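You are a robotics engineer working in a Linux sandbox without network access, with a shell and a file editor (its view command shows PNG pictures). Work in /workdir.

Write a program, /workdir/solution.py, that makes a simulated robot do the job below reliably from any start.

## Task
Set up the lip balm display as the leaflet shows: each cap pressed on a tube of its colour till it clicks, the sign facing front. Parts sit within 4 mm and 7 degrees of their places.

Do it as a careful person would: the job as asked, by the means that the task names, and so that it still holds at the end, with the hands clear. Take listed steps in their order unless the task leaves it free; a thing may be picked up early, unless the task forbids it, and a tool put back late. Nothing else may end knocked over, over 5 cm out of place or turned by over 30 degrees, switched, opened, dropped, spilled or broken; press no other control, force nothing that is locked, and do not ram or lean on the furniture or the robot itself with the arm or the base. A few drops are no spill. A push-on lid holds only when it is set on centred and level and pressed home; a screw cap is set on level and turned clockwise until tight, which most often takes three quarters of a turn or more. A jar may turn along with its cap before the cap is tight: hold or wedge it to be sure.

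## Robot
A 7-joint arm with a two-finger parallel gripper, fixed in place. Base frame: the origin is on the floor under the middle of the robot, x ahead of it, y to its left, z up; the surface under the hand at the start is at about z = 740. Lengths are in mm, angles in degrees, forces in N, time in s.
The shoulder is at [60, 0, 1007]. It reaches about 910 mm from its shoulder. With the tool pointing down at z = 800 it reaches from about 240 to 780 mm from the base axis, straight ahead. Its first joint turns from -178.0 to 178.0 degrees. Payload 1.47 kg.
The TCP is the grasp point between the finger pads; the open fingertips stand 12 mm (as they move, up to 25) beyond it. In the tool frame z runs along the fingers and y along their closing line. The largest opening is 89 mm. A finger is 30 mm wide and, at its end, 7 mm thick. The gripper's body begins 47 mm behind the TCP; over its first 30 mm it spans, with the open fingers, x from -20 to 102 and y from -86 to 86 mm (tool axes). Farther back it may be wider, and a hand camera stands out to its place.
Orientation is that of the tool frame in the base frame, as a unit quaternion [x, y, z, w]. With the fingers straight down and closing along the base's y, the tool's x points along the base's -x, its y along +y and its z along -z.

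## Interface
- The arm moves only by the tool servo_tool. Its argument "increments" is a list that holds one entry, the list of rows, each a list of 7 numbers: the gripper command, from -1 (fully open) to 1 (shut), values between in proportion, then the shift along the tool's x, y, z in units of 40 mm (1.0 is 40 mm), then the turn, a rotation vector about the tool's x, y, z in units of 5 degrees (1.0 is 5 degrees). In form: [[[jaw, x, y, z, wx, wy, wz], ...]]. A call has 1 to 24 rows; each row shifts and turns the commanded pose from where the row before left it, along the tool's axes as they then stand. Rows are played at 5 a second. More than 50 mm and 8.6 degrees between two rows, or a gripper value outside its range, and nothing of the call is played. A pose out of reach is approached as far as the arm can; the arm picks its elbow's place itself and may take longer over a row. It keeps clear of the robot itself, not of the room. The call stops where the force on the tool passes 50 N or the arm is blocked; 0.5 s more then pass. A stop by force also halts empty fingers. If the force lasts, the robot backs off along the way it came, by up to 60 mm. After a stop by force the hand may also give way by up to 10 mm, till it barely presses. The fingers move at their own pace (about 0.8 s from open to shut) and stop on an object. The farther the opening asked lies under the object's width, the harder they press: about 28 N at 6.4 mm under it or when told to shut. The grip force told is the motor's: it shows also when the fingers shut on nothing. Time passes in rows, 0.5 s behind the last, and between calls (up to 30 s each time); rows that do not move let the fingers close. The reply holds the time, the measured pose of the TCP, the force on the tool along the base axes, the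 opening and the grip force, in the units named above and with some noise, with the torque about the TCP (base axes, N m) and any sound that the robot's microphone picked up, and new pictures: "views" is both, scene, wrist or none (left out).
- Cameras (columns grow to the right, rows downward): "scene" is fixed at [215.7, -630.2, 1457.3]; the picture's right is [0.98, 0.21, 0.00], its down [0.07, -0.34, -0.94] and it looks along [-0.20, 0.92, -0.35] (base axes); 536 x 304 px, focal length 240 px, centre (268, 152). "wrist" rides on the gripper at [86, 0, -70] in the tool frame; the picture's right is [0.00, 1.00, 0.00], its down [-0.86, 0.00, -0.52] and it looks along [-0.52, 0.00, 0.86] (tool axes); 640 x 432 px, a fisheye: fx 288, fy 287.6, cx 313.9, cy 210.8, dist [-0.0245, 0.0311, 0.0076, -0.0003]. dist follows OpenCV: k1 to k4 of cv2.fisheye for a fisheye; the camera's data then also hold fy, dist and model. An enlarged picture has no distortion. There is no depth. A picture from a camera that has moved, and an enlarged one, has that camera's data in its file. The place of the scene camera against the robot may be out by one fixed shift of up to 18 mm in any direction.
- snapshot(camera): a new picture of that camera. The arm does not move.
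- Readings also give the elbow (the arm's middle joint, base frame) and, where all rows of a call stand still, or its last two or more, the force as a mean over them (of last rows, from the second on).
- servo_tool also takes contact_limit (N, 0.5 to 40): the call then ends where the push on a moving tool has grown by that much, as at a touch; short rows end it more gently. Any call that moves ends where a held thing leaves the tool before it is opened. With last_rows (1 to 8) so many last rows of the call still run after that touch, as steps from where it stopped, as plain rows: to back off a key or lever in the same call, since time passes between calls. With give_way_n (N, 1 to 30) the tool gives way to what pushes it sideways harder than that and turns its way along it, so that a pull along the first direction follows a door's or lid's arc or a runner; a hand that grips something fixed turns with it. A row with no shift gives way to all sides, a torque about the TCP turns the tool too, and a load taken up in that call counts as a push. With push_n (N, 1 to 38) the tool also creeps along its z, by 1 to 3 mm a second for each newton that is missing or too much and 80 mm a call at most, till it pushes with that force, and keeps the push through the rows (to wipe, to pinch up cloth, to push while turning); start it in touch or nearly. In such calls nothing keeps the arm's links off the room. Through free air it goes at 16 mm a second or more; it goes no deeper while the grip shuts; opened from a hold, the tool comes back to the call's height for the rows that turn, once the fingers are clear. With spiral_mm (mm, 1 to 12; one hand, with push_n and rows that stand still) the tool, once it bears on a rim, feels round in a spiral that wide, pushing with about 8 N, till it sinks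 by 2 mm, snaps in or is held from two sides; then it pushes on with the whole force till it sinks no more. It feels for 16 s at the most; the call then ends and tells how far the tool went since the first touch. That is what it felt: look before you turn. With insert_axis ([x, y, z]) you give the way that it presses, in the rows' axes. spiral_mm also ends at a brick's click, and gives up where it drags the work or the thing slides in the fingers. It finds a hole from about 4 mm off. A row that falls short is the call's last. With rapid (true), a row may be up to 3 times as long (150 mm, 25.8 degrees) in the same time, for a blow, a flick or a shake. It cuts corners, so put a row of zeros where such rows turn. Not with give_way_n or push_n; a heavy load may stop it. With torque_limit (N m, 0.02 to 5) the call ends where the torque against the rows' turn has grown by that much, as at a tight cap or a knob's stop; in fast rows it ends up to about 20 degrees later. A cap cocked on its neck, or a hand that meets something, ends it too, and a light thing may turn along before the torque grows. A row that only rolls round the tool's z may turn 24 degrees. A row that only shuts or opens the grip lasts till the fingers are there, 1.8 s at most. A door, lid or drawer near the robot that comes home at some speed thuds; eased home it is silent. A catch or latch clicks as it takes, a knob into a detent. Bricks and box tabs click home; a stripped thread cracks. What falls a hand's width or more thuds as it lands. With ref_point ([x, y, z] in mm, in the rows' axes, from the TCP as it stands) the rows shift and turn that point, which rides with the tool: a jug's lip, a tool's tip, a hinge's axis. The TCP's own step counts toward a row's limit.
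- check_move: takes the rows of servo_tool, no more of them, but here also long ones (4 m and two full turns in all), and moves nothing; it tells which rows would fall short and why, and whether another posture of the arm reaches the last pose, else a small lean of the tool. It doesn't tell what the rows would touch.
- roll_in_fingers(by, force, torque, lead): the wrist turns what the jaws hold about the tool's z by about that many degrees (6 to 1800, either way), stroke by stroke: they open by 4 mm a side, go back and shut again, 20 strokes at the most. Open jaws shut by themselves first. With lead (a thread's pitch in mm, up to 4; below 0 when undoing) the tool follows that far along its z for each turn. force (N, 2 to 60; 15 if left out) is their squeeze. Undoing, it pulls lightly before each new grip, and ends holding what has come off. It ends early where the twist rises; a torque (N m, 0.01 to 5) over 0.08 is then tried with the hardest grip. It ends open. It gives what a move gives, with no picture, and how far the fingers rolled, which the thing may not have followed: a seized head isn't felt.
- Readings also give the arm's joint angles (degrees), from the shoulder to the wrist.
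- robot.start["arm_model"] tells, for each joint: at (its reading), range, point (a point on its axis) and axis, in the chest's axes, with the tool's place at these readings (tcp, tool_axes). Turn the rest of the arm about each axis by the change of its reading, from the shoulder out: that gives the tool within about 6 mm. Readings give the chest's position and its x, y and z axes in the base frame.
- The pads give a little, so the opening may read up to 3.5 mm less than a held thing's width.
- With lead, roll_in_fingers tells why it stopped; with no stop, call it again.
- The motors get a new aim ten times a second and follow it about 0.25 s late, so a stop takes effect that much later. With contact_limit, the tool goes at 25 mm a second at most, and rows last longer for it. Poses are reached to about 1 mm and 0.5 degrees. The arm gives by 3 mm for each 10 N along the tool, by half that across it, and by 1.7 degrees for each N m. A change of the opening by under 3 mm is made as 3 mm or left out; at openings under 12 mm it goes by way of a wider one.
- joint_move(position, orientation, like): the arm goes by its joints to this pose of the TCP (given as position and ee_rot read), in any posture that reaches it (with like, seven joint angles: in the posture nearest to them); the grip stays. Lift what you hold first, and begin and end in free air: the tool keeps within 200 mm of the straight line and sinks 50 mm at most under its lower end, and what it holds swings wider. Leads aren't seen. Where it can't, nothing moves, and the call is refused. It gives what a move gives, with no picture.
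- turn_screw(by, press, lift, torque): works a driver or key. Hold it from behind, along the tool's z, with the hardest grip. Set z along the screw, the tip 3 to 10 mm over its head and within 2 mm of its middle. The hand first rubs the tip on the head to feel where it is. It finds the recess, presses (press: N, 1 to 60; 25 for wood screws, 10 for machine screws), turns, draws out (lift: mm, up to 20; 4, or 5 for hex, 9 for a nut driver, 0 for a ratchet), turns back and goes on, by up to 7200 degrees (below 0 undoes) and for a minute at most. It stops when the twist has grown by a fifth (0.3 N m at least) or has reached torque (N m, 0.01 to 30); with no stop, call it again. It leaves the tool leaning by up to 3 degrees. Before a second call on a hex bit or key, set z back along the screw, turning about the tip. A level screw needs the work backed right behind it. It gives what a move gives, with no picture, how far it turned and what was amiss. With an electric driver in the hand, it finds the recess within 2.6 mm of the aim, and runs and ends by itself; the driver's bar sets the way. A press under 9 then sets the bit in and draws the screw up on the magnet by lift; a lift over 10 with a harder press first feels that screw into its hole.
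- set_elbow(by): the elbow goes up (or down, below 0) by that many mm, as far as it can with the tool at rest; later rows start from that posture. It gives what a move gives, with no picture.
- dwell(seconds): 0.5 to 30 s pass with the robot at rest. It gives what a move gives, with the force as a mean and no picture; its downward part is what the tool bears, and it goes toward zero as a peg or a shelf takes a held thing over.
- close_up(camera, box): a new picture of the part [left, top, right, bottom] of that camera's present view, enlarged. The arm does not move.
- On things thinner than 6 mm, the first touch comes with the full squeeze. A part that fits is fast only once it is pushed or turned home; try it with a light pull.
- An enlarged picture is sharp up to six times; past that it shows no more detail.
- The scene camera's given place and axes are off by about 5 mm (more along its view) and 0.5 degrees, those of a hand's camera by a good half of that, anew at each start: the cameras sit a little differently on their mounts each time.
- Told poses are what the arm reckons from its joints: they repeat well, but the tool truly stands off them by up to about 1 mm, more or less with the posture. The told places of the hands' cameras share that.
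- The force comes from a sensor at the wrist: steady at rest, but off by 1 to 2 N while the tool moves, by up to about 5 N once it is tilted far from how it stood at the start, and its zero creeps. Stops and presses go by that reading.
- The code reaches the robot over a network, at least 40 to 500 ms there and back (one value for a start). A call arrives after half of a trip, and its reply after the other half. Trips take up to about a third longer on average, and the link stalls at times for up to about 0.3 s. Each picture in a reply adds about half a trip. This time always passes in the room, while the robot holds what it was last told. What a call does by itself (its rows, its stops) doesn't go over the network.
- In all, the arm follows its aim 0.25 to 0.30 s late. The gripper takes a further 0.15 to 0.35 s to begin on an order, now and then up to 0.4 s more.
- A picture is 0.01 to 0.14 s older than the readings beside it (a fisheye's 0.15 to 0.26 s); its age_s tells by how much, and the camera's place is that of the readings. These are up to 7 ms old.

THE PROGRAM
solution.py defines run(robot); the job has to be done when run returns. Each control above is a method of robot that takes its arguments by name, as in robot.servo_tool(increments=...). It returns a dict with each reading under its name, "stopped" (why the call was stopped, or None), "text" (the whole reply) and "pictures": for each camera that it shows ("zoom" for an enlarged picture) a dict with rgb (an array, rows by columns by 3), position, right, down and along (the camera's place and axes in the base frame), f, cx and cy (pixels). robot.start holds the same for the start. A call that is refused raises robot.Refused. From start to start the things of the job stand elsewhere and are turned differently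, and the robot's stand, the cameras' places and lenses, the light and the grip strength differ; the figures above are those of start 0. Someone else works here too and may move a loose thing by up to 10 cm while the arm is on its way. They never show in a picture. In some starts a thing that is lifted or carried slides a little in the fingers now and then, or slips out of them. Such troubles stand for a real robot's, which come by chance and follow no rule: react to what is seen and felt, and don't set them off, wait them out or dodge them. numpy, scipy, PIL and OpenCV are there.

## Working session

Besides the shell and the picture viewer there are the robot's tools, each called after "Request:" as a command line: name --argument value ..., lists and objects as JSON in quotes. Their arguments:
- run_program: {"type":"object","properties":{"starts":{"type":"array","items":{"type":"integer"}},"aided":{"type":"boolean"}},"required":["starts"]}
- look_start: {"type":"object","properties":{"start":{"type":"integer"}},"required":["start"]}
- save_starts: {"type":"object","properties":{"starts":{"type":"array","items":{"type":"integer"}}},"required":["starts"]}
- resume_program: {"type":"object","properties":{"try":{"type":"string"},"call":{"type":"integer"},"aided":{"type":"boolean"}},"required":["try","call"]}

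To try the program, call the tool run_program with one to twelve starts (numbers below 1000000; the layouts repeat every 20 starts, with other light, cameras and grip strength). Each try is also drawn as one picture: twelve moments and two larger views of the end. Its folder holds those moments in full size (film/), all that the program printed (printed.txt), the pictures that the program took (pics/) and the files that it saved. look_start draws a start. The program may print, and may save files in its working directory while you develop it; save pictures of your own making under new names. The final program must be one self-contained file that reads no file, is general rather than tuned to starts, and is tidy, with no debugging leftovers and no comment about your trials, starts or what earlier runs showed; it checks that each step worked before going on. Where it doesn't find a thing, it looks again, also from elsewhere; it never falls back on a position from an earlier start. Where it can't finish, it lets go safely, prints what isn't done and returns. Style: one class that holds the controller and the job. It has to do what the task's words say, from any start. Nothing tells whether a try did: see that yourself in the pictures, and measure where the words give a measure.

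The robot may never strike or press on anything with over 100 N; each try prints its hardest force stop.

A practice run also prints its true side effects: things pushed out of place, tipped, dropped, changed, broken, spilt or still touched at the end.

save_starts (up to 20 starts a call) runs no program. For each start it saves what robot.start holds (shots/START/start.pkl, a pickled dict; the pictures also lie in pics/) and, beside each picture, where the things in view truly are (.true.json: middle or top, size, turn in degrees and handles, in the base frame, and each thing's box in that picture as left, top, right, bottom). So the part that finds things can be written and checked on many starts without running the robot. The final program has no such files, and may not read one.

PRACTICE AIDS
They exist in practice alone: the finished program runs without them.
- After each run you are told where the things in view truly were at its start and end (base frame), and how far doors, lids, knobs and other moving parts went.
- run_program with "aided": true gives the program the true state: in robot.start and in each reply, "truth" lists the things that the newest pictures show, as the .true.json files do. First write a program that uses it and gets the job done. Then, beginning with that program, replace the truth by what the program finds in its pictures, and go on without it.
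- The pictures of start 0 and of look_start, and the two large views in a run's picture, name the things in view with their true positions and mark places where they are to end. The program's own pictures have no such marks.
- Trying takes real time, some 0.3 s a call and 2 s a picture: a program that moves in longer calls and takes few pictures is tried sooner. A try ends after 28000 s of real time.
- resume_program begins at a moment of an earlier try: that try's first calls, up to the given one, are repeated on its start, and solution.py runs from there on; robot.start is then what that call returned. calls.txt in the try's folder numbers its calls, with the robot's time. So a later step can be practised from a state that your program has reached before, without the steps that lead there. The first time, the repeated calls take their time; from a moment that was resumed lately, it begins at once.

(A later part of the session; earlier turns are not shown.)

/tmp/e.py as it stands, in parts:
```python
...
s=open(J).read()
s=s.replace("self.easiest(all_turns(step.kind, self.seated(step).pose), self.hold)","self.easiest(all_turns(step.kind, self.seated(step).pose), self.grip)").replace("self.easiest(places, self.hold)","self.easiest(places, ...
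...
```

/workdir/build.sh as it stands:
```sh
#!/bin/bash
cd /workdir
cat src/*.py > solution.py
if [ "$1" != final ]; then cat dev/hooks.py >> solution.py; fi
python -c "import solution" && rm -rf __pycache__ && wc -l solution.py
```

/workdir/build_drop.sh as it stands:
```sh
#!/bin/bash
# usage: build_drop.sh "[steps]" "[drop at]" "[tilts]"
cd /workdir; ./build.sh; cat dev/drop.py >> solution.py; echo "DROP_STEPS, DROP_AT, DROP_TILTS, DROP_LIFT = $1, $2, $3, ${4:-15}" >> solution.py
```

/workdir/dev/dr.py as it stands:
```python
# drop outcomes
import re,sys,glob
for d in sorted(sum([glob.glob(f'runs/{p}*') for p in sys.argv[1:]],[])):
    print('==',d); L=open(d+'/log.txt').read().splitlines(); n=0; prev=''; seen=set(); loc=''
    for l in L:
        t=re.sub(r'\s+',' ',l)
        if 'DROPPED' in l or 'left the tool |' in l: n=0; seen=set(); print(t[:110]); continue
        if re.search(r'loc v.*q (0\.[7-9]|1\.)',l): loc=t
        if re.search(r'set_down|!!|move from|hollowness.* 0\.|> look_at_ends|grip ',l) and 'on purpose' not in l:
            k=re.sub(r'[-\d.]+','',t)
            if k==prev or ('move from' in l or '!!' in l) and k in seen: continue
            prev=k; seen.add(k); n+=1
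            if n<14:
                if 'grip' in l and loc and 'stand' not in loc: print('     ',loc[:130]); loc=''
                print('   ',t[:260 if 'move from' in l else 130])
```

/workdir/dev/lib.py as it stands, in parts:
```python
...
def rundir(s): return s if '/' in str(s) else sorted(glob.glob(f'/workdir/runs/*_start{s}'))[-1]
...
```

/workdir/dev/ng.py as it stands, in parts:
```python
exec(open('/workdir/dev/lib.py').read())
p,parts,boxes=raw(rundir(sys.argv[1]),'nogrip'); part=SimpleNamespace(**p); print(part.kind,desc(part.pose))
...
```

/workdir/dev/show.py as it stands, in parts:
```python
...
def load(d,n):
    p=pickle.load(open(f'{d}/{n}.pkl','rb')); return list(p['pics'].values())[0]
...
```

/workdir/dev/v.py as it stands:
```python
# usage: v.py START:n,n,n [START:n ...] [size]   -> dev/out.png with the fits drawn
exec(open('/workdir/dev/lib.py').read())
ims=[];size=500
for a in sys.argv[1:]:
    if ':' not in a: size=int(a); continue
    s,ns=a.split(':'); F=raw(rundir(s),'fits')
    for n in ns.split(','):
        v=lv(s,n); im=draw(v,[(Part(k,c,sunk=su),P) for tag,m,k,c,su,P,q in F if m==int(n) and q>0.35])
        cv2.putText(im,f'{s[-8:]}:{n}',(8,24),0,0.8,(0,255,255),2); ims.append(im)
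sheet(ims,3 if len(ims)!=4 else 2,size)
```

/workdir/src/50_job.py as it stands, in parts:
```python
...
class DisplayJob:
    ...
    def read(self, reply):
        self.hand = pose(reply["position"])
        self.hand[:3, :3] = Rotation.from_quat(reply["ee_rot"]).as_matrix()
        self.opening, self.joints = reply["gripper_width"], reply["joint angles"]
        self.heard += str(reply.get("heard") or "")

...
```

Request:
run_program --starts '[65,66,68]' --aided true

```text
start 65: the program ran to its end; ended at 1084 s after 524 calls; force stops 0; side effects: none; picture: runs/033_start65/film.png
truly, at the start (base frame, mm): display stand middle [474.0, 286.0, 766.0], turned 64.0 degrees; mint lip balm middle [380.0, 439.0, 776.0], turned -120.0 degrees; rose lip balm middle [314.0, 454.0, 776.0], turned -95.0 degrees; honey lip balm middle [400.0, 504.0, 776.0], turned -70.0 degrees; mint lip balm middle [337.0, 414.0, 776.0], turned -45.0 degrees; rose lip balm middle [423.0, 464.0, 776.0], turned -20.0 degrees; honey lip balm middle [357.0, 479.0, 776.0], turned 5.0 degrees; sign post middle [679.0, 248.0, 806.0], turned -44.0 degrees; sign post middle [723.0, 206.0, 806.0], turned -134.0 degrees; display sign middle [726.0, 253.0, 781.0], turned -44.0 degrees; balm cap middle [509.0, 75.0, 757.0], turned 122.0 degrees; balm cap middle [618.0, 89.0, 757.0], turned 122.0 degrees; balm cap middle [576.0, 63.0, 757.0], turned 122.0 degrees; balm cap middle [594.0, 128.0, 757.0], turned 122.0 degrees; balm cap middle [538.0, 111.0, 757.0], turned -65.0 degrees; balm cap middle [517.0, 37.0, 757.0], turned 142.0 degrees
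truly, at the end (base frame, mm): display stand middle [474.0, 286.0, 766.0], turned 64.0 degrees; mint lip balm middle [380.0, 439.0, 776.0], turned -120.0 degrees; rose lip balm middle [472.0, 287.0, 803.0], turned -105.0 degrees; honey lip balm middle [400.0, 504.0, 776.0], turned -70.0 degrees; mint lip balm middle [452.0, 247.0, 803.0], turned -93.0 degrees; rose lip balm middle [423.0, 464.0, 776.0], turned -20.0 degrees; honey lip balm middle [492.0, 327.0, 803.0], turned -113.0 degrees; sign post middle [679.0, 248.0, 806.0], turned -44.0 degrees; sign post middle [723.0, 206.0, 806.0], turned -134.0 degrees; display sign middle [726.0, 253.0, 781.0], turned -44.0 degrees; balm cap middle [452.0, 247.0, 830.0], turned 0.0 degrees; balm cap middle [618.0, 89.0, 757.0], turned 122.0 degrees; balm cap middle [576.0, 63.0, 757.0], turned 122.0 degrees; balm cap middle [594.0, 128.0, 757.0], turned 122.0 degrees; balm cap middle [472.0, 287.0, 830.0], turned 59.0 degrees; balm cap middle [492.0, 327.0, 830.0], turned -165.0 degrees
mint tube of the back row: dropped on purpose
honey tube of the back row: dropped on purpose
mint cap of the back row: dropped on purpose
honey cap of the back row: dropped on purpose

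start 66: the program ran to its end; ended at 712 s after 444 calls; force stops 0; side effects: none; picture: runs/033_start66/film.png
truly, at the start (base frame, mm): display stand middle [354.0, -92.0, 766.0], turned -177.0 degrees; mint lip balm middle [366.0, 87.0, 776.0], turned -142.0 degrees; rose lip balm middle [310.0, 126.0, 776.0], turned -117.0 degrees; honey lip balm middle [410.0, 140.0, 776.0], turned -92.0 degrees; mint lip balm middle [317.0, 80.0, 776.0], turned -67.0 degrees; rose lip balm middle [416.0, 94.0, 776.0], turned -42.0 degrees; honey lip balm middle [360.0, 133.0, 776.0], turned -17.0 degrees; sign post middle [485.0, -270.0, 806.0], turned -87.0 degrees; sign post middle [489.0, -330.0, 806.0], turned -177.0 degrees; display sign middle [523.0, -298.0, 781.0], turned -87.0 degrees; balm cap middle [289.0, -220.0, 757.0], turned 74.0 degrees; balm cap middle [372.0, -292.0, 757.0], turned 74.0 degrees; balm cap middle [324.0, -278.0, 757.0], turned 74.0 degrees; balm cap middle [385.0, -248.0, 757.0], turned 74.0 degrees; balm cap middle [355.0, -223.0, 757.0], turned -73.0 degrees; balm cap middle [276.0, -264.0, 757.0], turned 74.0 degrees
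truly, at the end (base frame, mm): display stand middle [354.0, -92.0, 766.0], turned -177.0 degrees; mint lip balm middle [366.0, 87.0, 776.0], turned -142.0 degrees; rose lip balm middle [355.0, -94.0, 803.0], turned -159.0 degrees; honey lip balm middle [410.0, 140.0, 776.0], turned -92.0 degrees; mint lip balm middle [399.0, -92.0, 803.0], turned 173.0 degrees; rose lip balm middle [416.0, 94.0, 776.0], turned -42.0 degrees; honey lip balm middle [309.0, -96.0, 803.0], turned 87.0 degrees; sign post middle [485.0, -270.0, 806.0], turned -87.0 degrees; sign post middle [489.0, -330.0, 806.0], turned -177.0 degrees; display sign middle [523.0, -298.0, 781.0], turned -87.0 degrees; balm cap middle [399.0, -92.0, 830.0], turned 144.0 degrees; balm cap middle [372.0, -292.0, 757.0], turned 74.0 degrees; balm cap middle [324.0, -278.0, 757.0], turned 74.0 degrees; balm cap middle [385.0, -248.0, 757.0], turned 74.0 degrees; balm cap middle [355.0, -94.0, 830.0], turned -51.0 degrees; balm cap middle [309.0, -96.0, 830.0], turned 47.0 degrees
mint tube of the back row: dropped on purpose
honey tube of the back row: dropped on purpose
mint cap of the back row: dropped on purpose
honey cap of the back row: dropped on purpose

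start 68: the program ran to its end; ended at 933 s after 451 calls; force stops 0; side effects: none; picture: runs/033_start68/film.png
truly, at the start (base frame, mm): display stand middle [420.0, 242.0, 766.0], turned -108.0 degrees; mint lip balm middle [307.0, 390.0, 776.0], turned -79.0 degrees; rose lip balm middle [247.0, 358.0, 776.0], turned -54.0 degrees; honey lip balm middle [279.0, 452.0, 776.0], turned -29.0 degrees; mint lip balm middle [290.0, 343.0, 776.0], turned -4.0 degrees; rose lip balm middle [323.0, 438.0, 776.0], turned 21.0 degrees; honey lip balm middle [263.0, 405.0, 776.0], turned 46.0 degrees; sign post middle [620.0, 205.0, 806.0], turned -46.0 degrees; sign post middle [661.0, 162.0, 806.0], turned -136.0 degrees; display sign middle [667.0, 209.0, 781.0], turned -46.0 degrees; balm cap middle [477.0, 82.0, 757.0], turned 138.0 degrees; balm cap middle [578.0, 126.0, 757.0], turned 138.0 degrees; balm cap middle [544.0, 89.0, 757.0], turned 138.0 degrees; balm cap middle [544.0, 157.0, 757.0], turned 138.0 degrees; balm cap middle [510.0, 120.0, 757.0], turned 138.0 degrees; balm cap middle [511.0, 52.0, 757.0], turned 138.0 degrees
truly, at the end (base frame, mm): display stand middle [420.0, 242.0, 766.0], turned -108.0 degrees; mint lip balm middle [307.0, 390.0, 776.0], turned -79.0 degrees; rose lip balm middle [422.0, 241.0, 803.0], turned -63.0 degrees; honey lip balm middle [279.0, 452.0, 776.0], turned -29.0 degrees; mint lip balm middle [436.0, 284.0, 803.0], turned 51.0 degrees; rose lip balm middle [323.0, 438.0, 776.0], turned 21.0 degrees; honey lip balm middle [409.0, 199.0, 803.0], turned 81.0 degrees; sign post middle [620.0, 205.0, 806.0], turned -46.0 degrees; sign post middle [661.0, 162.0, 806.0], turned -136.0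 degrees; display sign middle [667.0, 209.0, 781.0], turned -46.0 degrees; balm cap middle [436.0, 284.0, 830.0], turned 127.0 degrees; balm cap middle [578.0, 126.0, 757.0], turned 138.0 degrees; balm cap middle [544.0, 89.0, 757.0], turned 138.0 degrees; balm cap middle [544.0, 157.0, 757.0], turned 138.0 degrees; balm cap middle [422.0, 241.0, 830.0], turned 180.0 degrees; balm cap middle [409.0, 199.0, 831.0], turned -176.0 degrees
mint tube of the back row: dropped on purpose
honey tube of the back row: dropped on purpose
mint cap of the back row: dropped on purpose
honey cap of the back row: dropped on purpose
```

```bash
cd /workdir && cp -r src /tmp/src_v4 && ./build_drop.sh "list(range(15))" "list(range(14))" "[0]"
```

```text
1601 solution.py
```

Request:
run_program --starts '[69,70,71,72,73,74]' --aided true

```text
start 69: the program ran to its end; ended at 2985 s after 1477 calls; force stops 0; side effects: none; picture: runs/034_start69/film.png
truly, at the start (base frame, mm): display stand middle [498.0, 237.0, 766.0], turned 60.0 degrees; mint lip balm middle [334.0, 361.0, 776.0], turned -113.0 degrees; rose lip balm middle [266.0, 368.0, 776.0], turned -88.0 degrees; honey lip balm middle [347.0, 428.0, 776.0], turned -63.0 degrees; mint lip balm middle [294.0, 331.0, 776.0], turned -38.0 degrees; rose lip balm middle [374.0, 391.0, 776.0], turned -13.0 degrees; honey lip balm middle [307.0, 398.0, 776.0], turned 12.0 degrees; sign post middle [685.0, 136.0, 806.0], turned -47.0 degrees; sign post middle [726.0, 92.0, 806.0], turned -137.0 degrees; display sign middle [732.0, 139.0, 781.0], turned -47.0 degrees; balm cap middle [509.0, 17.0, 757.0], turned 129.0 degrees; balm cap middle [616.0, 44.0, 757.0], turned 129.0 degrees; balm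 cap middle [577.0, 13.0, 757.0], turned 129.0 degrees; balm cap middle [587.0, 80.0, 757.0], turned 129.0 degrees; balm cap middle [548.0, 48.0, 757.0], turned 129.0 degrees; balm cap middle [538.0, -19.0, 757.0], turned 129.0 degrees
truly, at the end (base frame, mm): display stand middle [498.0, 237.0, 766.0], turned 60.0 degrees; mint lip balm middle [515.0, 175.0, 781.0], turned -22.0 degrees; rose lip balm middle [496.0, 238.0, 803.0], turned 153.0 degrees; honey lip balm middle [519.0, 277.0, 803.0], turned -102.0 degrees; mint lip balm middle [522.0, 214.0, 778.0], turned 150.0 degrees; rose lip balm middle [539.0, 213.0, 782.0], turned -108.0 degrees; honey lip balm middle [560.0, 253.0, 781.0], turned -78.0 degrees; sign post middle [489.0, 320.0, 824.0], turned -120.0 degrees; sign post middle [421.0, 203.0, 824.0], turned 60.0 degrees; display sign middle [455.0, 262.0, 875.0], turned 60.0 degrees; balm cap middle [534.0, 238.0, 778.0], turned 154.0 degrees; balm cap middle [541.0, 211.0, 808.0], turned -71.0 degrees; balm cap middle [560.0, 253.0, 809.0], turned 62.0 degrees; balm cap middle [625.0, 199.0, 748.0], turned 140.0 degrees; balm cap middle [496.0, 238.0, 830.0], turned 153.0 degrees; balm cap middle [519.0, 277.0, 830.0], turned -177.0 degrees
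mint tube of the back row: dropped on purpose
rose tube of the back row: dropped on purpose
honey tube of the back row: dropped on purpose
mint cap of the back row: dropped on purpose
rose cap of the back row: dropped on purpose
honey cap of the back row: dropped on purpose
mint tube of the front row: dropped on purpose
mint tube of the front row: the tube is not where it was
mint tube of the front row: the tube is not where it was
mint tube of the front row: the tube is not where it was
rose tube of the front row: dropped on purpose
honey tube of the front row: dropped on purpose
mint cap of the front row: dropped on purpose
mint cap of the front row: the cap did not click
mint cap of the front row: the cap is not in its place
mint cap of the front row: the cap is not in its place
mint cap of the front row: it is down as far as it goes, but no click was heard
rose cap of the front row: dropped on purpose
honey cap of the front row: dropped on purpose
honey cap of the front row: the cap did not click
honey cap of the front row: the cap is not in its place
left post: dropped on purpose
right post: the post is not where it was
right post: dropped on purpose

start 70: the program ran to its end; ended at 2277 s after 1181 calls; force stops 0; side effects: none; picture: runs/034_start70/film.png
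truly, at the start (base frame, mm): display stand middle [358.0, 246.0, 766.0], turned 81.0 degrees; mint lip balm middle [297.0, 467.0, 776.0], turned -91.0 degrees; rose lip balm middle [232.0, 447.0, 776.0], turned -66.0 degrees; honey lip balm middle [283.0, 534.0, 776.0], turned -41.0 degrees; mint lip balm middle [272.0, 424.0, 776.0], turned -16.0 degrees; rose lip balm middle [322.0, 510.0, 776.0], turned 9.0 degrees; honey lip balm middle [257.0, 490.0, 776.0], turned 34.0 degrees; sign post middle [640.0, 245.0, 806.0], turned -44.0 degrees; sign post middle [684.0, 204.0, 806.0], turned -134.0 degrees; display sign middle [687.0, 251.0, 781.0], turned -44.0 degrees; balm cap middle [498.0, 124.0, 757.0], turned -165.0 degrees; balm cap middle [596.0, 99.0, 757.0], turned 110.0 degrees; balm cap middle [549.0, 82.0, 757.0], turned 110.0 degrees; balm cap middle [580.0, 142.0, 757.0], turned 110.0 degrees; balm cap middle [533.0, 125.0, 757.0], turned 110.0 degrees; balm cap middle [502.0, 65.0, 757.0], turned 110.0 degrees
truly, at the end (base frame, mm): display stand middle [358.0, 246.0, 766.0], turned 81.0 degrees; mint lip balm middle [396.0, 196.0, 781.0], turned 178.0 degrees; rose lip balm middle [356.0, 247.0, 803.0], turned -40.0 degrees; honey lip balm middle [283.0, 534.0, 776.0], turned -41.0 degrees; rose lip balm middle [363.0, 351.0, 771.0], turned -61.0 degrees; honey lip balm middle [363.0, 291.0, 803.0], turned 76.0 degrees; sign post middle [640.0, 245.0, 806.0], turned -44.0 degrees; sign post middle [684.0, 204.0, 806.0], turned -134.0 degrees; display sign middle [687.0, 251.0, 781.0], turned -44.0 degrees; balm cap middle [350.0, 202.0, 830.0], turned 179.0 degrees; balm cap middle [596.0, 99.0, 757.0], turned 110.0 degrees; balm cap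 middle [549.0, 82.0, 757.0], turned 110.0 degrees; balm cap middle [580.0, 142.0, 757.0], turned 110.0 degrees; balm cap middle [356.0, 247.0, 830.0], turned 57.0 degrees; balm cap middle [363.0, 291.0, 830.0], turned -180.0 degrees; pouring block middle [277.0, 479.0, 750.0], turned -31.0 degrees
mint tube of the back row: dropped on purpose
rose tube of the back row: dropped on purpose
rose tube of the back row: the tube is not in the fingers
honey tube of the back row: dropped on purpose
mint cap of the back row: dropped on purpose
mint cap of the back row: the cap is not in the fingers
rose cap of the back row: dropped on purpose
honey cap of the back row: dropped on purpose
mint tube of the front row: dropped on purpose
rose tube of the front row: dropped on purpose
rose tube of the front row: the tube is not where it was
rose tube of the front row: the tube is not where it was
rose tube of the front row: no tube is in sight
rose tube of the front row: the tube is not where it was
rose tube of the front row: no tube is in sight
rose tube of the front row: the tube is not where it was
rose tube of the front row: the tube is not where it was
FAILED rose tube of the front row

start 71: the program ran to its end; ended at 2398 s after 1317 calls; force stops 0; side effects: none; picture: runs/034_start71/film.png
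truly, at the start (base frame, mm): display stand middle [483.0, -173.0, 766.0], turned 104.0 degrees; mint lip balm middle [368.0, -19.0, 776.0], turned -146.0 degrees; rose lip balm middle [315.0, 23.0, 776.0], turned -121.0 degrees; honey lip balm middle [415.0, 30.0, 776.0], turned -96.0 degrees; mint lip balm middle [318.0, -23.0, 776.0], turned -71.0 degrees; rose lip balm middle [418.0, -16.0, 776.0], turned -46.0 degrees; honey lip balm middle [365.0, 27.0, 776.0], turned -21.0 degrees; sign post middle [558.0, -376.0, 806.0], turned -91.0 degrees; sign post middle [557.0, -436.0, 806.0], turned 179.0 degrees; display sign middle [594.0, -406.0, 781.0], turned -91.0 degrees; balm cap middle [285.0, -388.0, 757.0], turned 29.0 degrees; balm cap middle [399.0, -385.0, 757.0], turned 108.0 degrees; balm cap middle [351.0, -401.0, 757.0], turned 108.0 degrees; balm cap middle [385.0, -342.0, 757.0], turned 108.0 degrees; balm cap middle [337.0, -357.0, 757.0], turned 108.0 degrees; balm cap middle [303.0, -416.0, 757.0], turned 108.0 degrees
truly, at the end (base frame, mm): display stand middle [483.0, -173.0, 766.0], turned 104.0 degrees; mint lip balm middle [538.0, -205.0, 781.0], turned -151.0 degrees; rose lip balm middle [410.0, -91.0, 771.0], turned -159.0 degrees; honey lip balm middle [415.0, 30.0, 776.0], turned -96.0 degrees; mint lip balm middle [492.0, -217.0, 803.0], turned -52.0 degrees; rose lip balm middle [481.0, -173.0, 803.0], turned -1.0 degrees; honey lip balm middle [470.0, -129.0, 803.0], turned 45.0 degrees; sign post middle [558.0, -376.0, 806.0], turned -91.0 degrees; sign post middle [557.0, -436.0, 806.0], turned 179.0 degrees; display sign middle [594.0, -406.0, 781.0], turned -91.0 degrees; balm cap middle [492.0, -217.0, 830.0], turned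 128.0 degrees; balm cap middle [399.0, -385.0, 757.0], turned 108.0 degrees; balm cap middle [351.0, -401.0, 757.0], turned 108.0 degrees; balm cap middle [385.0, -342.0, 757.0], turned 108.0 degrees; balm cap middle [481.0, -173.0, 830.0], turned 128.0 degrees; balm cap middle [470.0, -129.0, 830.0], turned 142.0 degrees
mint tube of the back row: dropped on purpose
rose tube of the back row: dropped on purpose
rose tube of the back row: the tube can't be gripped for its place
rose tube of the back row: the tube can't be gripped for its place
honey tube of the back row: dropped on purpose
mint cap of the back row: dropped on purpose
rose cap of the back row: dropped on purpose
honey cap of the back row: dropped on purpose
mint tube of the front row: dropped on purpose
rose tube of the front row: the tube can't be gripped for its place
rose tube of the front row: the tube can't be gripped for its place
rose tube of the front row: the tube can't be gripped for its place
rose tube of the front row: the tube can't be gripped for its place
rose tube of the front row: the tube can't be gripped for its place
rose tube of the front row: the tube can't be gripped for its place
rose tube of the front row: the tube can't be gripped for its place
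rose tube of the front row: the tube can't be gripped for its place
FAILED rose tube of the front row

start 72: the program ran to its end; ended at 2988 s after 1555 calls; force stops 0; side effects: balm cap on the floor; balm tube on the floor; picture: runs/034_start72/film.png
truly, at the start (base frame, mm): display stand middle [400.0, 279.0, 766.0], turned -173.0 degrees; mint lip balm middle [304.0, 463.0, 776.0], turned -116.0 degrees; rose lip balm middle [237.0, 474.0, 776.0], turned -91.0 degrees; honey lip balm middle [320.0, 529.0, 776.0], turned -66.0 degrees; mint lip balm middle [263.0, 436.0, 776.0], turned -41.0 degrees; rose lip balm middle [346.0, 491.0, 776.0], turned -16.0 degrees; honey lip balm middle [279.0, 502.0, 776.0], turned 9.0 degrees; sign post middle [593.0, 340.0, 806.0], turned -50.0 degrees; sign post middle [632.0, 294.0, 806.0], turned -140.0 degrees; display sign middle [640.0, 340.0, 781.0], turned -50.0 degrees; balm cap middle [476.0, 118.0, 757.0], turned 127.0 degrees; balm cap middle [583.0, 141.0, 757.0], turned 127.0 degrees; balm cap middle [543.0, 111.0, 757.0], turned 127.0 degrees; balm cap middle [556.0, 178.0, 757.0], turned 127.0 degrees; balm cap middle [516.0, 148.0, 757.0], turned 127.0 degrees; balm cap middle [503.0, 81.0, 757.0], turned 127.0 degrees
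truly, at the end (base frame, mm): display stand middle [400.0, 279.0, 766.0], turned -173.0 degrees; mint lip balm middle [429.0, 547.0, 748.0], turned 84.0 degrees; rose lip balm middle [157.0, 456.0, 8.0], turned 87.0 degrees; honey lip balm middle [356.0, 272.0, 803.0], turned -102.0 degrees; mint lip balm middle [445.0, 283.0, 803.0], turned -132.0 degrees; rose lip balm middle [401.0, 278.0, 803.0], turned -72.0 degrees; honey lip balm middle [289.0, 469.0, 791.0], turned 0.0 degrees; sign post middle [593.0, 340.0, 806.0], turned -50.0 degrees; sign post middle [632.0, 294.0, 806.0], turned -140.0 degrees; display sign middle [640.0, 340.0, 781.0], turned -50.0 degrees; balm cap middle [583.0, 141.0, 757.0], turned 127.0 degrees; balm cap middle [543.0, 111.0, 757.0], turned 127.0 degrees; balm cap middle [445.0, 283.0, 830.0], turned 134.0 degrees; balm cap middle [401.0, 278.0, 830.0], turned 49.0 degrees; balm cap middle [356.0, 272.0, 830.0], turned 50.0 degrees; pouring block middle [292.0, 482.0, 750.0], turned -56.0 degrees
mint tube of the back row: dropped on purpose
rose tube of the back row: dropped on purpose
rose tube of the back row: the tube is not where it was
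honey tube of the back row: dropped on purpose
honey tube of the back row: the tube is not where it was
honey tube of the back row: the tube is not where it was
mint cap of the back row: dropped on purpose
mint cap of the back row: the cap is not where it was
rose cap of the back row: dropped on purpose
honey cap of the back row: dropped on purpose
mint tube of the front row: the tube is not where it was
mint tube of the front row: the tube is not where it was
mint tube of the front row: the tube is not where it was
mint tube of the front row: the tube is not where it was
mint tube of the front row: the tube is not where it was
mint tube of the front row: the tube is not where it was
mint tube of the front row: the tube is not where it was
mint tube of the front row: dropped on purpose
FAILED mint tube of the front row
withdrawing: the tube is not in the fingers

start 73: the program ran to its end; ended at 2669 s after 1502 calls; force stops 0; side effects: none; picture: runs/034_start73/film.png
truly, at the start (base frame, mm): display stand middle [491.0, -98.0, 766.0], turned 167.0 degrees; mint lip balm middle [538.0, 86.0, 776.0], turned -127.0 degrees; rose lip balm middle [474.0, 109.0, 776.0], turned -102.0 degrees; honey lip balm middle [565.0, 148.0, 776.0], turned -77.0 degrees; mint lip balm middle [492.0, 66.0, 776.0], turned -52.0 degrees; rose lip balm middle [584.0, 106.0, 776.0], turned -27.0 degrees; honey lip balm middle [520.0, 128.0, 776.0], turned -2.0 degrees; sign post middle [514.0, -269.0, 806.0], turned -81.0 degrees; sign post middle [524.0, -328.0, 806.0], turned -171.0 degrees; display sign middle [555.0, -293.0, 781.0], turned -81.0 degrees; balm cap middle [312.0, -264.0, 757.0], turned 88.0 degrees; balm cap middle [411.0, -313.0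, 757.0], turned 88.0 degrees; balm cap middle [361.0, -312.0, 757.0], turned 88.0 degrees; balm cap middle [430.0, -253.0, 757.0], turned 28.0 degrees; balm cap middle [362.0, -266.0, 757.0], turned 88.0 degrees; balm cap middle [311.0, -310.0, 757.0], turned 88.0 degrees
truly, at the end (base frame, mm): display stand middle [491.0, -98.0, 766.0], turned 167.0 degrees; mint lip balm middle [545.0, -65.0, 781.0], turned 152.0 degrees; rose lip balm middle [491.0, -100.0, 803.0], turned 180.0 degrees; honey lip balm middle [447.0, -90.0, 803.0], turned -42.0 degrees; rose lip balm middle [502.0, -54.0, 781.0], turned -46.0 degrees; honey lip balm middle [483.0, -11.0, 748.0], turned -90.0 degrees; sign post middle [514.0, -269.0, 806.0], turned -81.0 degrees; sign post middle [524.0, -328.0, 806.0], turned -171.0 degrees; display sign middle [555.0, -293.0, 781.0], turned -81.0 degrees; balm cap middle [491.0, -100.0, 830.0], turned 13.0 degrees; pouring block middle [528.0, 108.0, 750.0], turned -66.0 degrees; leaflet middle [759.0, -78.0, 873.0], turned -93.0 degrees; oat soap middle [515.0, 315.0, 753.0], turned -98.0 degrees; pale rail middle [395.0, 315.0, 747.0], turned -85.0 degrees; sign holder middle [535.0, -296.0, 749.0], turned -81.0 degrees; cap board middle [362.0, -289.0, 746.0], turned -92.0 degrees
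mint tube of the back row: dropped on purpose
mint tube of the back row: the fingers met something on the way to the tube
rose tube of the back row: dropped on purpose
honey tube of the back row: dropped on purpose
honey tube of the back row: the tube can't be gripped for its place
honey tube of the back row: the tube can't be gripped for its place
mint cap of the back row: dropped on purpose
rose cap of the back row: dropped on purpose
honey cap of the back row: dropped on purpose
mint tube of the front row: dropped on purpose
rose tube of the front row: dropped on purpose
honey tube of the front row: the tube can't be gripped for its place
honey tube of the front row: the tube can't be gripped for its place
honey tube of the front row: the tube can't be gripped for its place
honey tube of the front row: the tube can't be gripped for its place
honey tube of the front row: the tube can't be gripped for its place
honey tube of the front row: the tube can't be gripped for its place
honey tube of the front row: the tube can't be gripped for its place
honey tube of the front row: the tube can't be gripped for its place
FAILED honey tube of the front row

start 74: the program ran to its end; ended at 5210 s after 2024 calls; force stops 0; side effects: balm tube on the floor; balm tube on the floor; balm cap on the floor; balm cap on the floor; picture: runs/034_start74/film.png
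truly, at the start (base frame, mm): display stand middle [460.0, 266.0, 766.0], turned -178.0 degrees; mint lip balm middle [271.0, 321.0, 776.0], turned -123.0 degrees; rose lip balm middle [205.0, 340.0, 776.0], turned -98.0 degrees; honey lip balm middle [294.0, 385.0, 776.0], turned -73.0 degrees; mint lip balm middle [226.0, 299.0, 776.0], turned -48.0 degrees; rose lip balm middle [315.0, 344.0, 776.0], turned -23.0 degrees; honey lip balm middle [250.0, 362.0, 776.0], turned 2.0 degrees; sign post middle [643.0, 176.0, 806.0], turned -55.0 degrees; sign post middle [677.0, 126.0, 806.0], turned -145.0 degrees; display sign middle [690.0, 172.0, 781.0], turned -55.0 degrees; balm cap middle [491.0, 7.0, 757.0], turned 152.0 degrees; balm cap middle [579.0, 73.0, 757.0], turned 152.0 degrees; balm cap middle [555.0, 29.0, 757.0], turned 152.0 degrees; balm cap middle [551.0, 84.0, 757.0], turned -25.0 degrees; balm cap middle [515.0, 51.0, 757.0], turned 152.0 degrees; balm cap middle [531.0, -15.0, 757.0], turned 152.0 degrees
truly, at the end (base frame, mm): display stand middle [460.0, 266.0, 766.0], turned -178.0 degrees; sign post middle [643.0, 176.0, 806.0], turned -55.0 degrees; sign post middle [677.0, 126.0, 806.0], turned -145.0 degrees; display sign middle [690.0, 172.0, 781.0], turned -55.0 degrees; sign holder middle [673.0, 160.0, 749.0], turned -55.0 degrees; gift soap middle [813.0, 57.0, 776.0], turned -51.0 degrees; gift soap middle [757.0, 0.0, 776.0], turned -41.0 degrees; cap board middle [535.0, 40.0, 746.0], turned -28.0 degrees; leaflet middle [673.0, 474.0, 873.0], turned -53.0 degrees; gift soap middle [700.0, -57.0, 776.0], turned -46.0 degrees; soap sleeve middle [877.0, -7.0, 765.0], turned -51.0 degrees; soap sleeve middle [820.0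, -64.0, 765.0], turned -46.0 degrees; soap sleeve middle [764.0, -120.0, 765.0], turned -41.0 degrees
mint tube of the back row: dropped on purpose
rose tube of the back row: dropped on purpose
rose tube of the back row: the tube is not where it was
honey tube of the back row: dropped on purpose
mint cap of the back row: dropped on purpose
rose cap of the back row: dropped on purpose
rose cap of the back row: the cap is not where it was
honey cap of the back row: dropped on purpose
mint tube of the front row: the tube is not where it was
mint tube of the front row: the tube is not where it was
mint tube of the front row: no tube is in sight
mint tube of the front row: the tube is not where it was
mint tube of the front row: the tube is not where it was
mint tube of the front row: the tube is not where it was
mint tube of the front row: the tube is not where it was
mint tube of the front row: the tube is not where it was
FAILED mint tube of the front row
```

```bash
cd /workdir && python dev/dr.py 034_start69 | sed -n '/mint tube of the front/,$p' | head -0; grep -n "do_step\|DROPPED\|!! \|> pick\|> set_in\|> stand_up\|> press" runs/034_start69/log.txt | grep -v "on purpose" | awk -F'[][]' '$2>1100 && $2<2400' | sed 's/  */ /g' | cut -c1-110 | uniq -f3 | head -70
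```

```text
1742:[1105.3] > pick tube call 591
1748:[1110.0] !! the tube is not where it was
1753:[1117.8] > do_step mint tube of the front row call 597
1918:[1175.1] > stand_up tube call 632
1921:[1197.1] > pick tube call 638
1927:[1202.0] !! the tube is not where it was
1932:[1209.7] > do_step mint tube of the front row call 644
2061:[1246.8] > stand_up tube call 674
2063:[1263.9] > pick tube call 678
2069:[1267.0] !! the tube is not where it was
2074:[1276.1] > do_step mint tube of the front row call 684
2213:[1332.2] > stand_up tube call 716
2216:[1351.4] > pick tube call 722
2231:[1400.2] > pick tube call 740
2237:[1413.6] > set_in mint tube of the front row call 749
2246:[1429.5] > do_step rose tube of the front row call 758
2247:[1429.5] > pick tube call 758
2251:[1444.6] > set_in rose tube of the front row call 767
2252:[1450.5] DROPPED tube [501.3 252.5 852.2] yaw -35.1 lean 0.2
2257:[1457.6] > do_step rose tube of the front row call 774
2325:[1500.3] > pick tube call 801
2334:[1518.7] > set_in rose tube of the front row call 811
2343:[1534.5] > do_step honey tube of the front row call 820
2344:[1534.5] > pick tube call 820
2352:[1550.3] > set_in honey tube of the front row call 829
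2353:[1555.8] DROPPED tube [511.7 280.4 851.9] yaw -70.2 lean 0.3
2358:[1562.7] > do_step honey tube of the front row call 836
2496:[1624.2] > stand_up tube call 880
2499:[1643.2] > pick tube call 886
2510:[1680.9] > pick tube call 901
2516:[1696.4] > set_in honey tube of the front row call 910
2525:[1714.7] > do_step mint cap of the front row call 919
2526:[1714.7] > pick cap call 919
2532:[1731.1] > set_in mint cap of the front row call 928
2533:[1735.4] DROPPED cap [553.7 123.2 811. ] yaw -7.0 lean 0.2
2538:[1743.3] > do_step mint cap of the front row call 935
2545:[1750.6] > press_home mint cap of the front row call 940
2550:[1780.4] !! the cap did not click
2553:[1787.7] > do_step mint cap of the front row call 955
2560:[1794.9] !! the cap is not in its place
2563:[1802.2] > do_step mint cap of the front row call 964
2570:[1809.2] !! the cap is not in its place
2573:[1816.5] > do_step mint cap of the front row call 973
2581:[1824.5] > press_home mint cap of the front row call 978
2586:[1854.1] > do_step rose cap of the front row call 989
2587:[1854.1] > pick cap call 989
2593:[1869.8] > set_in rose cap of the front row call 998
2595:[1874.8] DROPPED cap [570.1 146.2 808.9] yaw -10.7 lean 0.3
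2600:[1883.0] > do_step rose cap of the front row call 1005
2657:[1917.2] > stand_up cap call 1029
2665:[1949.3] > pick cap call 1040
2678:[1985.0] > stand_up cap call 1055
2685:[2005.9] > pick cap call 1065
2696:[2044.2] > pick cap call 1081
2704:[2061.2] > set_in rose cap of the front row call 1090
2713:[2078.2] > press_home rose cap of the front row call 1099
2715:[2090.7] > do_step honey cap of the front row call 1105
2716:[2090.7] > pick cap call 1105
2723:[2112.2] > set_in honey cap of the front row call 1116
2724:[2117.3] DROPPED cap [568.6 151.5 808.7] yaw -28.7 lean 0.2
2729:[2125.2] > do_step honey cap of the front row call 1123
2736:[2132.5] > press_home honey cap of the front row call 1128
2741:[2162.4] !! the cap did not click
2744:[2170.0] > do_step honey cap of the front row call 1143
2751:[2177.1] !! the cap is not in its place
2754:[2184.6] > do_step honey cap of the front row call 1152
2780:[2216.0] > pick cap call 1167
2786:[2233.4] > set_in honey cap of the front row call 1175
2796:[2247.7] > do_step left post call 1183
2797:[2247.7] > pick post call 1183
```

```bash
cd /workdir && sed -n '1736,1748p;2213,2245p;2538,2560p' runs/034_start69/log.txt | sed 's/  */ /g' | cut -c1-170; grep -n "DROPPED" runs/034_start69/log.txt | sed -n 7p
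```

```text
[1083.5] loc v291 tube mint [633.5 47.7 755.7] yaw 145.2 lean 90.0 q 0.28 
[1083.5] loc v291 tube mint [559.8 79.8 791.7] yaw -180.0 lean 139.6 q 0.34 err [ 41.1 -113.6 -10.1] tilt 90 yaw -169.0
[1083.5] loc v293 tube mint [719.9 210.8 747.6] yaw -53.2 lean 90.0 q 1.00 err [199.6 -8.3 -30.3] tilt 90 yaw -169.0
[1083.5] > stand_up tube call 585
[1083.5] > free_spots call 585
[1083.5] > unwind call 585
[1105.3] > pick tube call 591
[1105.3] grip none
[1105.3] grip [746. 191. 763.] roll -21 pitch 0*0 open 70.50005267286951 cost 3.5 strain 0.8
[1110.0] loc v296 tube mint [ -6.9 30.5 747.6] yaw -77.2 lean 90.0 q 0.00 
[1110.0] loc v296 tube mint [ -6.9 30.5 765.6] yaw -77.2 lean 90.0 q 0.00 
[1110.0] loc v296 tube mint [ -4.6 20.4 791.6] yaw 102.8 lean 138.0 q 0.00 
[1110.0] !! the tube is not where it was
[1332.2] > stand_up tube call 716
[1332.2] > free_spots call 716
[1332.2] > unwind call 716
[1351.4] > pick tube call 722
[1351.4] grip [542. 171. 798.] roll -80 pitch 62*1 open 25.0 cost 0.0 strain 11.6
[1361.8] loc v388 tube mint [571.1 154.9 747.7] yaw -56.8 lean 90.0 q 0.11 
[1361.8] loc v388 tube mint [534.6 224. 777.7] yaw -79.5 lean 90.0 q 0.70 err [ 1.4 -0.7 -0.3] tilt 90 yaw -169.0
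[1361.8] loc v388 tube mint [ 7.8 30.3 799.6] yaw -104.5 lean 90.0 q 0.00 
[1361.8] loc v388 tube mint [535. 229.3 765.5] yaw 99.4 lean 105.5 q 0.79 err [ 1.5 5.6 -20.9] tilt 90 yaw -169.0
[1361.8] grip [545. 171. 798.] roll -81 pitch 62*1 open 25.0 cost 0.0 strain 11.6
[1368.3] loc v389 tube mint [534.7 223.7 777.7] yaw -79.3 lean 90.0 q 0.78 err [ 1.5 -1. -0.3] tilt 90 yaw -169.0
[1373.2] call 729 {'contact_limit': 5.0} p [544.0, 171.1, 798.1] F [0.9, 0.3, -0.8] w 25.2 q7 -105.2 | | 
[1376.5] set_down 91 strain 1.4 [424.1 87.2 740. ] yaw -166.5 lean 0.0 roll 0 pitch 28*-1
[1378.7] > unwind call 732
[1392.0] call 736 {'contact_limit': 5.0} p [444.2, 92.2, 819.7] F [-0.1, 1.2, 0.0] w 15.2 q7 -0.6 | | 
[1393.5] call 737 {'contact_limit': 5.0} p [443.9, 92.4, 799.9] F [-0.4, 1.1, 0.0] w 15.2 q7 -0.7 | | 
[1396.0] call 738 {'contact_limit': 3} p [443.5, 92.5, 794.6] F [-0.1, 0.9, 0.5] w 15.2 q7 -0.6 | row 9: touch | 
[1396.0] > release call 738
[1400.2] > pick tube call 740
[1400.2] grip [424. 87. 800.] roll 0 pitch 0*0 open 25.0 cost 0.0 strain 0.0
[1403.7] loc v390 tube mint [421.9 86.6 740. ] yaw -166.5 lean 0.0 q 0.98 err [ 0.9 -0.4 0.3] tilt 0 yaw 23.0
[1403.7] grip [422. 87. 800.] roll -0 pitch 0*1 open 25.0 cost 0.0 strain 0.0
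[1406.3] loc v391 tube mint [421.7 86.2 740. ] yaw -165.3 lean 0.0 q 0.98 err [ 0.7 -0.8 0.3] tilt 0 yaw 23.0
[1410.6] call 747 {'contact_limit': 5.0} p [421.9, 85.9, 799.5] F [0.4, 0.4, 0.6] w 25.2 q7 -1.3 | | 
[1413.6] > set_in mint tube of the front row call 749
[1419.5] hold v392 tube mint [515.9 175. 790. ] yaw 149.9 lean 0.5 q 0.95 err [-0.3 -0.3 0.3] tilt 1 yaw -22.0
[1419.5] hold [-0.31 -0. 59.8 ] -> [ 0.21 0.29 59.77] turn [0.65 0.12 0. ]
[1419.5] loc v392 stand [498.3 236.9 740. ] yaw 59.8 lean 0.0 q 0.92 err [ 0.3 -0.1 -0. ] tilt 0 yaw 60.0
[1419.5] > find_hole call 753
[1425.2] call 755 {'contact_limit': 5.0} p [515.5, 176.0, 809.6] F [-0.7, 0.3, 4.5] w 15.2 q7 52.6 | | 
[1425.2] > release call 755
[1429.5] > inspect mint tube of the front row call 757
[1429.5] loc v393 tube mint [515.4 174.7 750. ] yaw 59.8 lean 0.1 q 0.95 err [ 0.4 -0.3 0.2] tilt 0 yaw -22.0
[1743.3] > do_step mint cap of the front row call 935
[1743.3] > find_stand call 935
[1745.5] loc v472 stand [499. 237.5 740. ] yaw 59.9 lean 0.0 q 0.89 err [ 1. 0.5 -0. ] tilt 0 yaw 60.0
[1750.6] > inspect mint cap of the front row call 938
[1750.6] loc v473 cap mint [518.1 173.2 799. ] yaw 59.9 lean 0.1 q 0.81 err [ 44. -25.8 -22. ] tilt 0 yaw 138.0
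[1750.6] > inspect mint cap of the front row call 939
[1750.6] loc v474 cap mint [518.3 172.7 799. ] yaw 59.9 lean 0.1 q 0.87 err [ 44.3 -26.3 -22. ] tilt 0 yaw 138.0
[1750.6] > press_home mint cap of the front row call 940
[1760.8] call 944 {'contact_limit': 18} p [519.8, 173.5, 836.8] F [-4.5, -0.9, 16.9] w 0.0 q7 55.3 | | 
[1768.2] call 946 {'contact_limit': 24} p [521.1, 174.2, 836.9] F [0.3, 0.7, 1.6] w 0.0 q7 55.2 | row 23: touch | 
[1775.2] call 948 {'contact_limit': 30} p [523.2, 174.2, 836.7] F [-5.3, -0.2, 25.1] w 0.0 q7 54.9 | | 
[1776.4] call 949 {'contact_limit': 30} p [523.4, 174.5, 836.6] F [-7.0, -0.6, 28.6] w 0.0 q7 54.8 | | 
[1780.4] !! the cap did not click
[1780.4] > get_clear call 951
[1783.4] > unwind call 953
[1787.7] > do_step mint cap of the front row call 955
[1787.7] > find_stand call 955
[1789.8] loc v475 stand [499. 237.3 740. ] yaw 60.0 lean 0.0 q 0.86 err [ 1. 0.3 -0. ] tilt 0 yaw 60.0
[1794.9] > inspect mint cap of the front row call 958
[1794.9] loc v476 cap mint [518.1 172.6 799. ] yaw 60.0 lean 0.1 q 0.77 err [ 44.1 -26.3 -22. ] tilt 0 yaw 138.0
[1794.9] > inspect mint cap of the front row call 959
[1794.9] loc v477 cap mint [518. 172.6 799. ] yaw 60.0 lean 0.1 q 0.67 err [ 44. -26.4 -22. ] tilt 0 yaw 138.0
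[1794.9] !! the cap is not in its place
1578:[1023.9]     DROPPED tube [515.9 175.9 842.2] yaw 89.9 lean 0.3
```

```bash
cd /workdir && cat > dev/track.py <<'E'
# usage: track.py START name-part : changes of the true places through a run
exec(open('/workdir/dev/lib.py').read())
d=rundir(sys.argv[1]); prev=None
for f in sorted(glob.glob(d+'/v*.pkl'),key=lambda f:int(f.split('/v')[-1][:-4])):
    T=[(t['name'][:9],*map(int,t['centre']),t['tilt']) for t in pickle.load(open(f,'rb'))['truth'] if sys.argv[2] in t['name']]
    seen=globals().setdefault('seen',[])
    for t in T:
        if not any(np.linalg.norm(np.subtract(t[1:4],s[1:4]))<4 for s in seen): seen.append(t); print(f.split('/')[-1][:-4],t)
E
python dev/track.py 69 mint
```

```text
v001 ('mint lip ', 334, 361, 776, 0)
v001 ('mint lip ', 294, 331, 776, 0)
v031 ('mint lip ', 327, 228, 748, 90)
v067 ('mint lip ', 409, 28, 771, 0)
v069 ('mint lip ', 475, 199, 844, 1)
v070 ('mint lip ', 474, 199, 803, 0)
v267 ('mint lip ', 539, 194, 778, 90)
v390 ('mint lip ', 421, 87, 771, 0)
v392 ('mint lip ', 516, 175, 821, 1)
v393 ('mint lip ', 515, 175, 781, 0)
v613 ('mint lip ', 522, 214, 778, 89)
```

```bash
cd /workdir && n=$(grep -n " v613 " runs/034_start69/log.txt | head -1 | cut -d: -f1); sed -n "$((n-45)),$((n+2))p" runs/034_start69/log.txt | sed 's/  */ /g' | cut -c1-170; python dev/v.py 69:473,612,613
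```

```text
[2534.8] loc v595 post [401.4 223.2 799. ] yaw 154.9 lean 90.0 q 0.46 err [ -7.1 -15.3 -0. ] tilt 90 yaw -153.0
[2534.8] loc v595 post [405.9 211.8 836.9] yaw 146.8 lean 137.3 q 0.73 err [-16. -11. -8.] tilt 90 yaw -153.0
[2534.8] loc v596 post [425.4 -19.5 747. ] yaw -129.2 lean 90.0 q 0.22 
[2534.8] loc v596 post [618.7 44.6 755. ] yaw -157.9 lean 90.0 q 0.56 err [ 113. -193.5 -44. ] tilt 90 yaw -153.0
[2534.8] loc v596 post [505.7 7.8 745.4] yaw 56.5 lean 73.4 q 0.57 err [ 95.5 -153.8 -35.7] tilt 90 yaw -153.0
[2534.8] loc v596 post [425.4 -19.5 747. ] yaw -129.2 lean 90.0 q 0.22 
[2534.8] loc v596 post [579.9 92.5 755. ] yaw 37.0 lean 90.0 q 0.40 err [ 72.1 -143. -44. ] tilt 90 yaw -153.0
[2534.8] loc v596 post [505.7 7.8 745.4] yaw 56.5 lean 73.4 q 0.57 err [ 95.5 -153.8 -35.7] tilt 90 yaw -153.0
[2534.8] loc v597 post [631.2 62.1 747. ] yaw 40.9 lean 90.0 q 0.46 err [220.9 -95.3 -52. ] tilt 90 yaw -153.0
[2534.8] loc v597 post [654. 15.2 755. ] yaw 9.5 lean 90.0 q 0.53 err [ 158.2 -134.8 -44. ] tilt 90 yaw -153.0
[2534.8] loc v597 post [710.1 59. 765. ] yaw -86.7 lean 90.0 q 0.48 err [247.5 -77.7 -34. ] tilt 90 yaw -153.0
[2534.8] loc v597 post [663.9 88.7 833.7] yaw -66.9 lean 141.1 q 0.59 err [199.3 -71.8 -13.9] tilt 90 yaw -153.0
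[2534.8] loc v598 post [116.3 494.6 747. ] yaw -48.2 lean 90.0 q 0.47 err [-252. 257.9 -77. ] tilt 0 yaw 60.0
[2534.8] loc v598 post [206.1 425.2 746.7] yaw 121.2 lean 71.6 q 0.59 err [-261.5 258.8 -57.5] tilt 0 yaw 60.0
[2578.4] loc v603 post [688.9 103.1 744. ] yaw 178.5 lean 0.0 q 0.45 err [231.9 -95.9 7.5] tilt 90 yaw -153.0
[2578.4] loc v603 post [643.6 145.3 740. ] yaw -170.9 lean 0.0 q 0.36 err [186.6 -53.7 3.5] tilt 90 yaw -153.0
[2578.4] loc v604 post [406.8 227. 740. ] yaw -154.6 lean 0.0 q 0.32 err [-14.2 24. -21.5] tilt 0 yaw 60.0
[2578.4] loc v605 post [556.3 89.8 740. ] yaw 78.3 lean 0.0 q 0.26 
[2578.4] loc v606 post [619.6 453.7 740. ] yaw 54.7 lean 0.0 q 0.19 
[2578.4] loc v603 post [703.9 102.5 744. ] yaw 179.3 lean 0.0 q 0.40 err [246.9 -96.5 7.5] tilt 90 yaw -153.0
[2578.4] loc v603 post [643.4 144.6 740. ] yaw 160.9 lean 0.0 q 0.33 err [186.4 -54.4 3.5] tilt 90 yaw -153.0
[2578.4] loc v604 post [403.6 189. 747. ] yaw -176.3 lean 90.0 q 0.39 err [-37.5 50.4 -52. ] tilt 90 yaw -153.0
[2578.4] loc v604 post [527.1 112.1 777. ] yaw -115.4 lean 90.0 q 0.40 err [ 32.4 -37.1 -22. ] tilt 90 yaw -153.0
[2578.4] loc v604 post [423.1 251.1 799. ] yaw 116.1 lean 90.0 q 0.94 err [ 0.7 0.1 -0. ] tilt 90 yaw -153.0
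[2578.4] > stand_up post call 1302
[2578.4] > free_spots call 1302
[2578.4] > unwind call 1302
[2599.2] > look_at_ends post call 1308
[2606.7] loc v609 post [423.2 250.8 799. ] yaw -56.6 lean 90.0 q 0.93 err [ 0.6 -0.4 0. ] tilt 90 yaw -153.0
[2606.7] hollowness v609 0 0.37
[2613.9] loc v610 post [423.3 251.5 799. ] yaw 114.9 lean 90.0 q 0.65 err [ 0.8 0.4 -0. ] tilt 90 yaw -153.0
[2613.9] hollowness v610 1 0.06
[2613.9] > pick post call 1314
[2613.9] grip [424. 251. 824.] roll 91 pitch 40*1 open 25.0 cost 1 strain 10.4
[2617.9] loc v611 post [491.2 146.8 799. ] yaw 117.2 lean 90.0 q 0.91 err [-0.3 -0.1 0. ] tilt 90 yaw -153.0
[2617.9] grip [423. 250. 824.] roll 91 pitch 40*1 open 25.0 cost 1 strain 10.4
[2621.4] loc v612 post [491.3 146.5 799. ] yaw -57.4 lean 90.0 q 0.83 err [-0.3 -0.4 -0. ] tilt 90 yaw -153.0
[2626.1] call 1320 {'contact_limit': 5.0} p [422.3, 249.7, 823.7] F [-0.3, 0.1, 1.7] w 25.2 q7 139.5 | | 
[2629.3] set_down 90 strain 2.5 [364.1 267.5 740. ] yaw -138.7 lean 0.0 roll 0 pitch 50*-1
[2643.9] call 1326 {'contact_limit': 5.0} p [382.6, 284.6, 909.3] F [-0.7, 0.9, -0.1] w 14.0 q7 1.6 | | 
[2646.3] call 1327 {'contact_limit': 5.0} p [382.7, 284.3, 870.9] F [-0.8, 0.9, 0.3] w 14.0 q7 1.7 | | 
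[2649.3] call 1328 {'contact_limit': 3} p [382.9, 284.3, 863.1] F [-0.8, 1.1, 0.9] w 14.0 q7 1.7 | row 11: touch | 
[2649.3] > release call 1328
[2653.8] > pick post call 1330
[2653.8] grip [364. 268. 861.] roll -0 pitch 0*0 open 25.0 cost 0.0 strain 0.0
[2657.2] loc v613 post [364.8 266.6 740. ] yaw 42.6 lean 0.0 q 0.92 err [ 0.8 -0.4 0.5] tilt 0 yaw 41.0
[2657.2] grip [365. 267. 861.] roll -91 pitch 0*0 open 25.0 cost 0.0 strain 0.5
[2662.6] loc v614 post [364.5 267.4 740. ] yaw 40.5 lean 0.0 q 0.88 err [0.5 0.4 0.5] tilt 0 yaw 41.0
```

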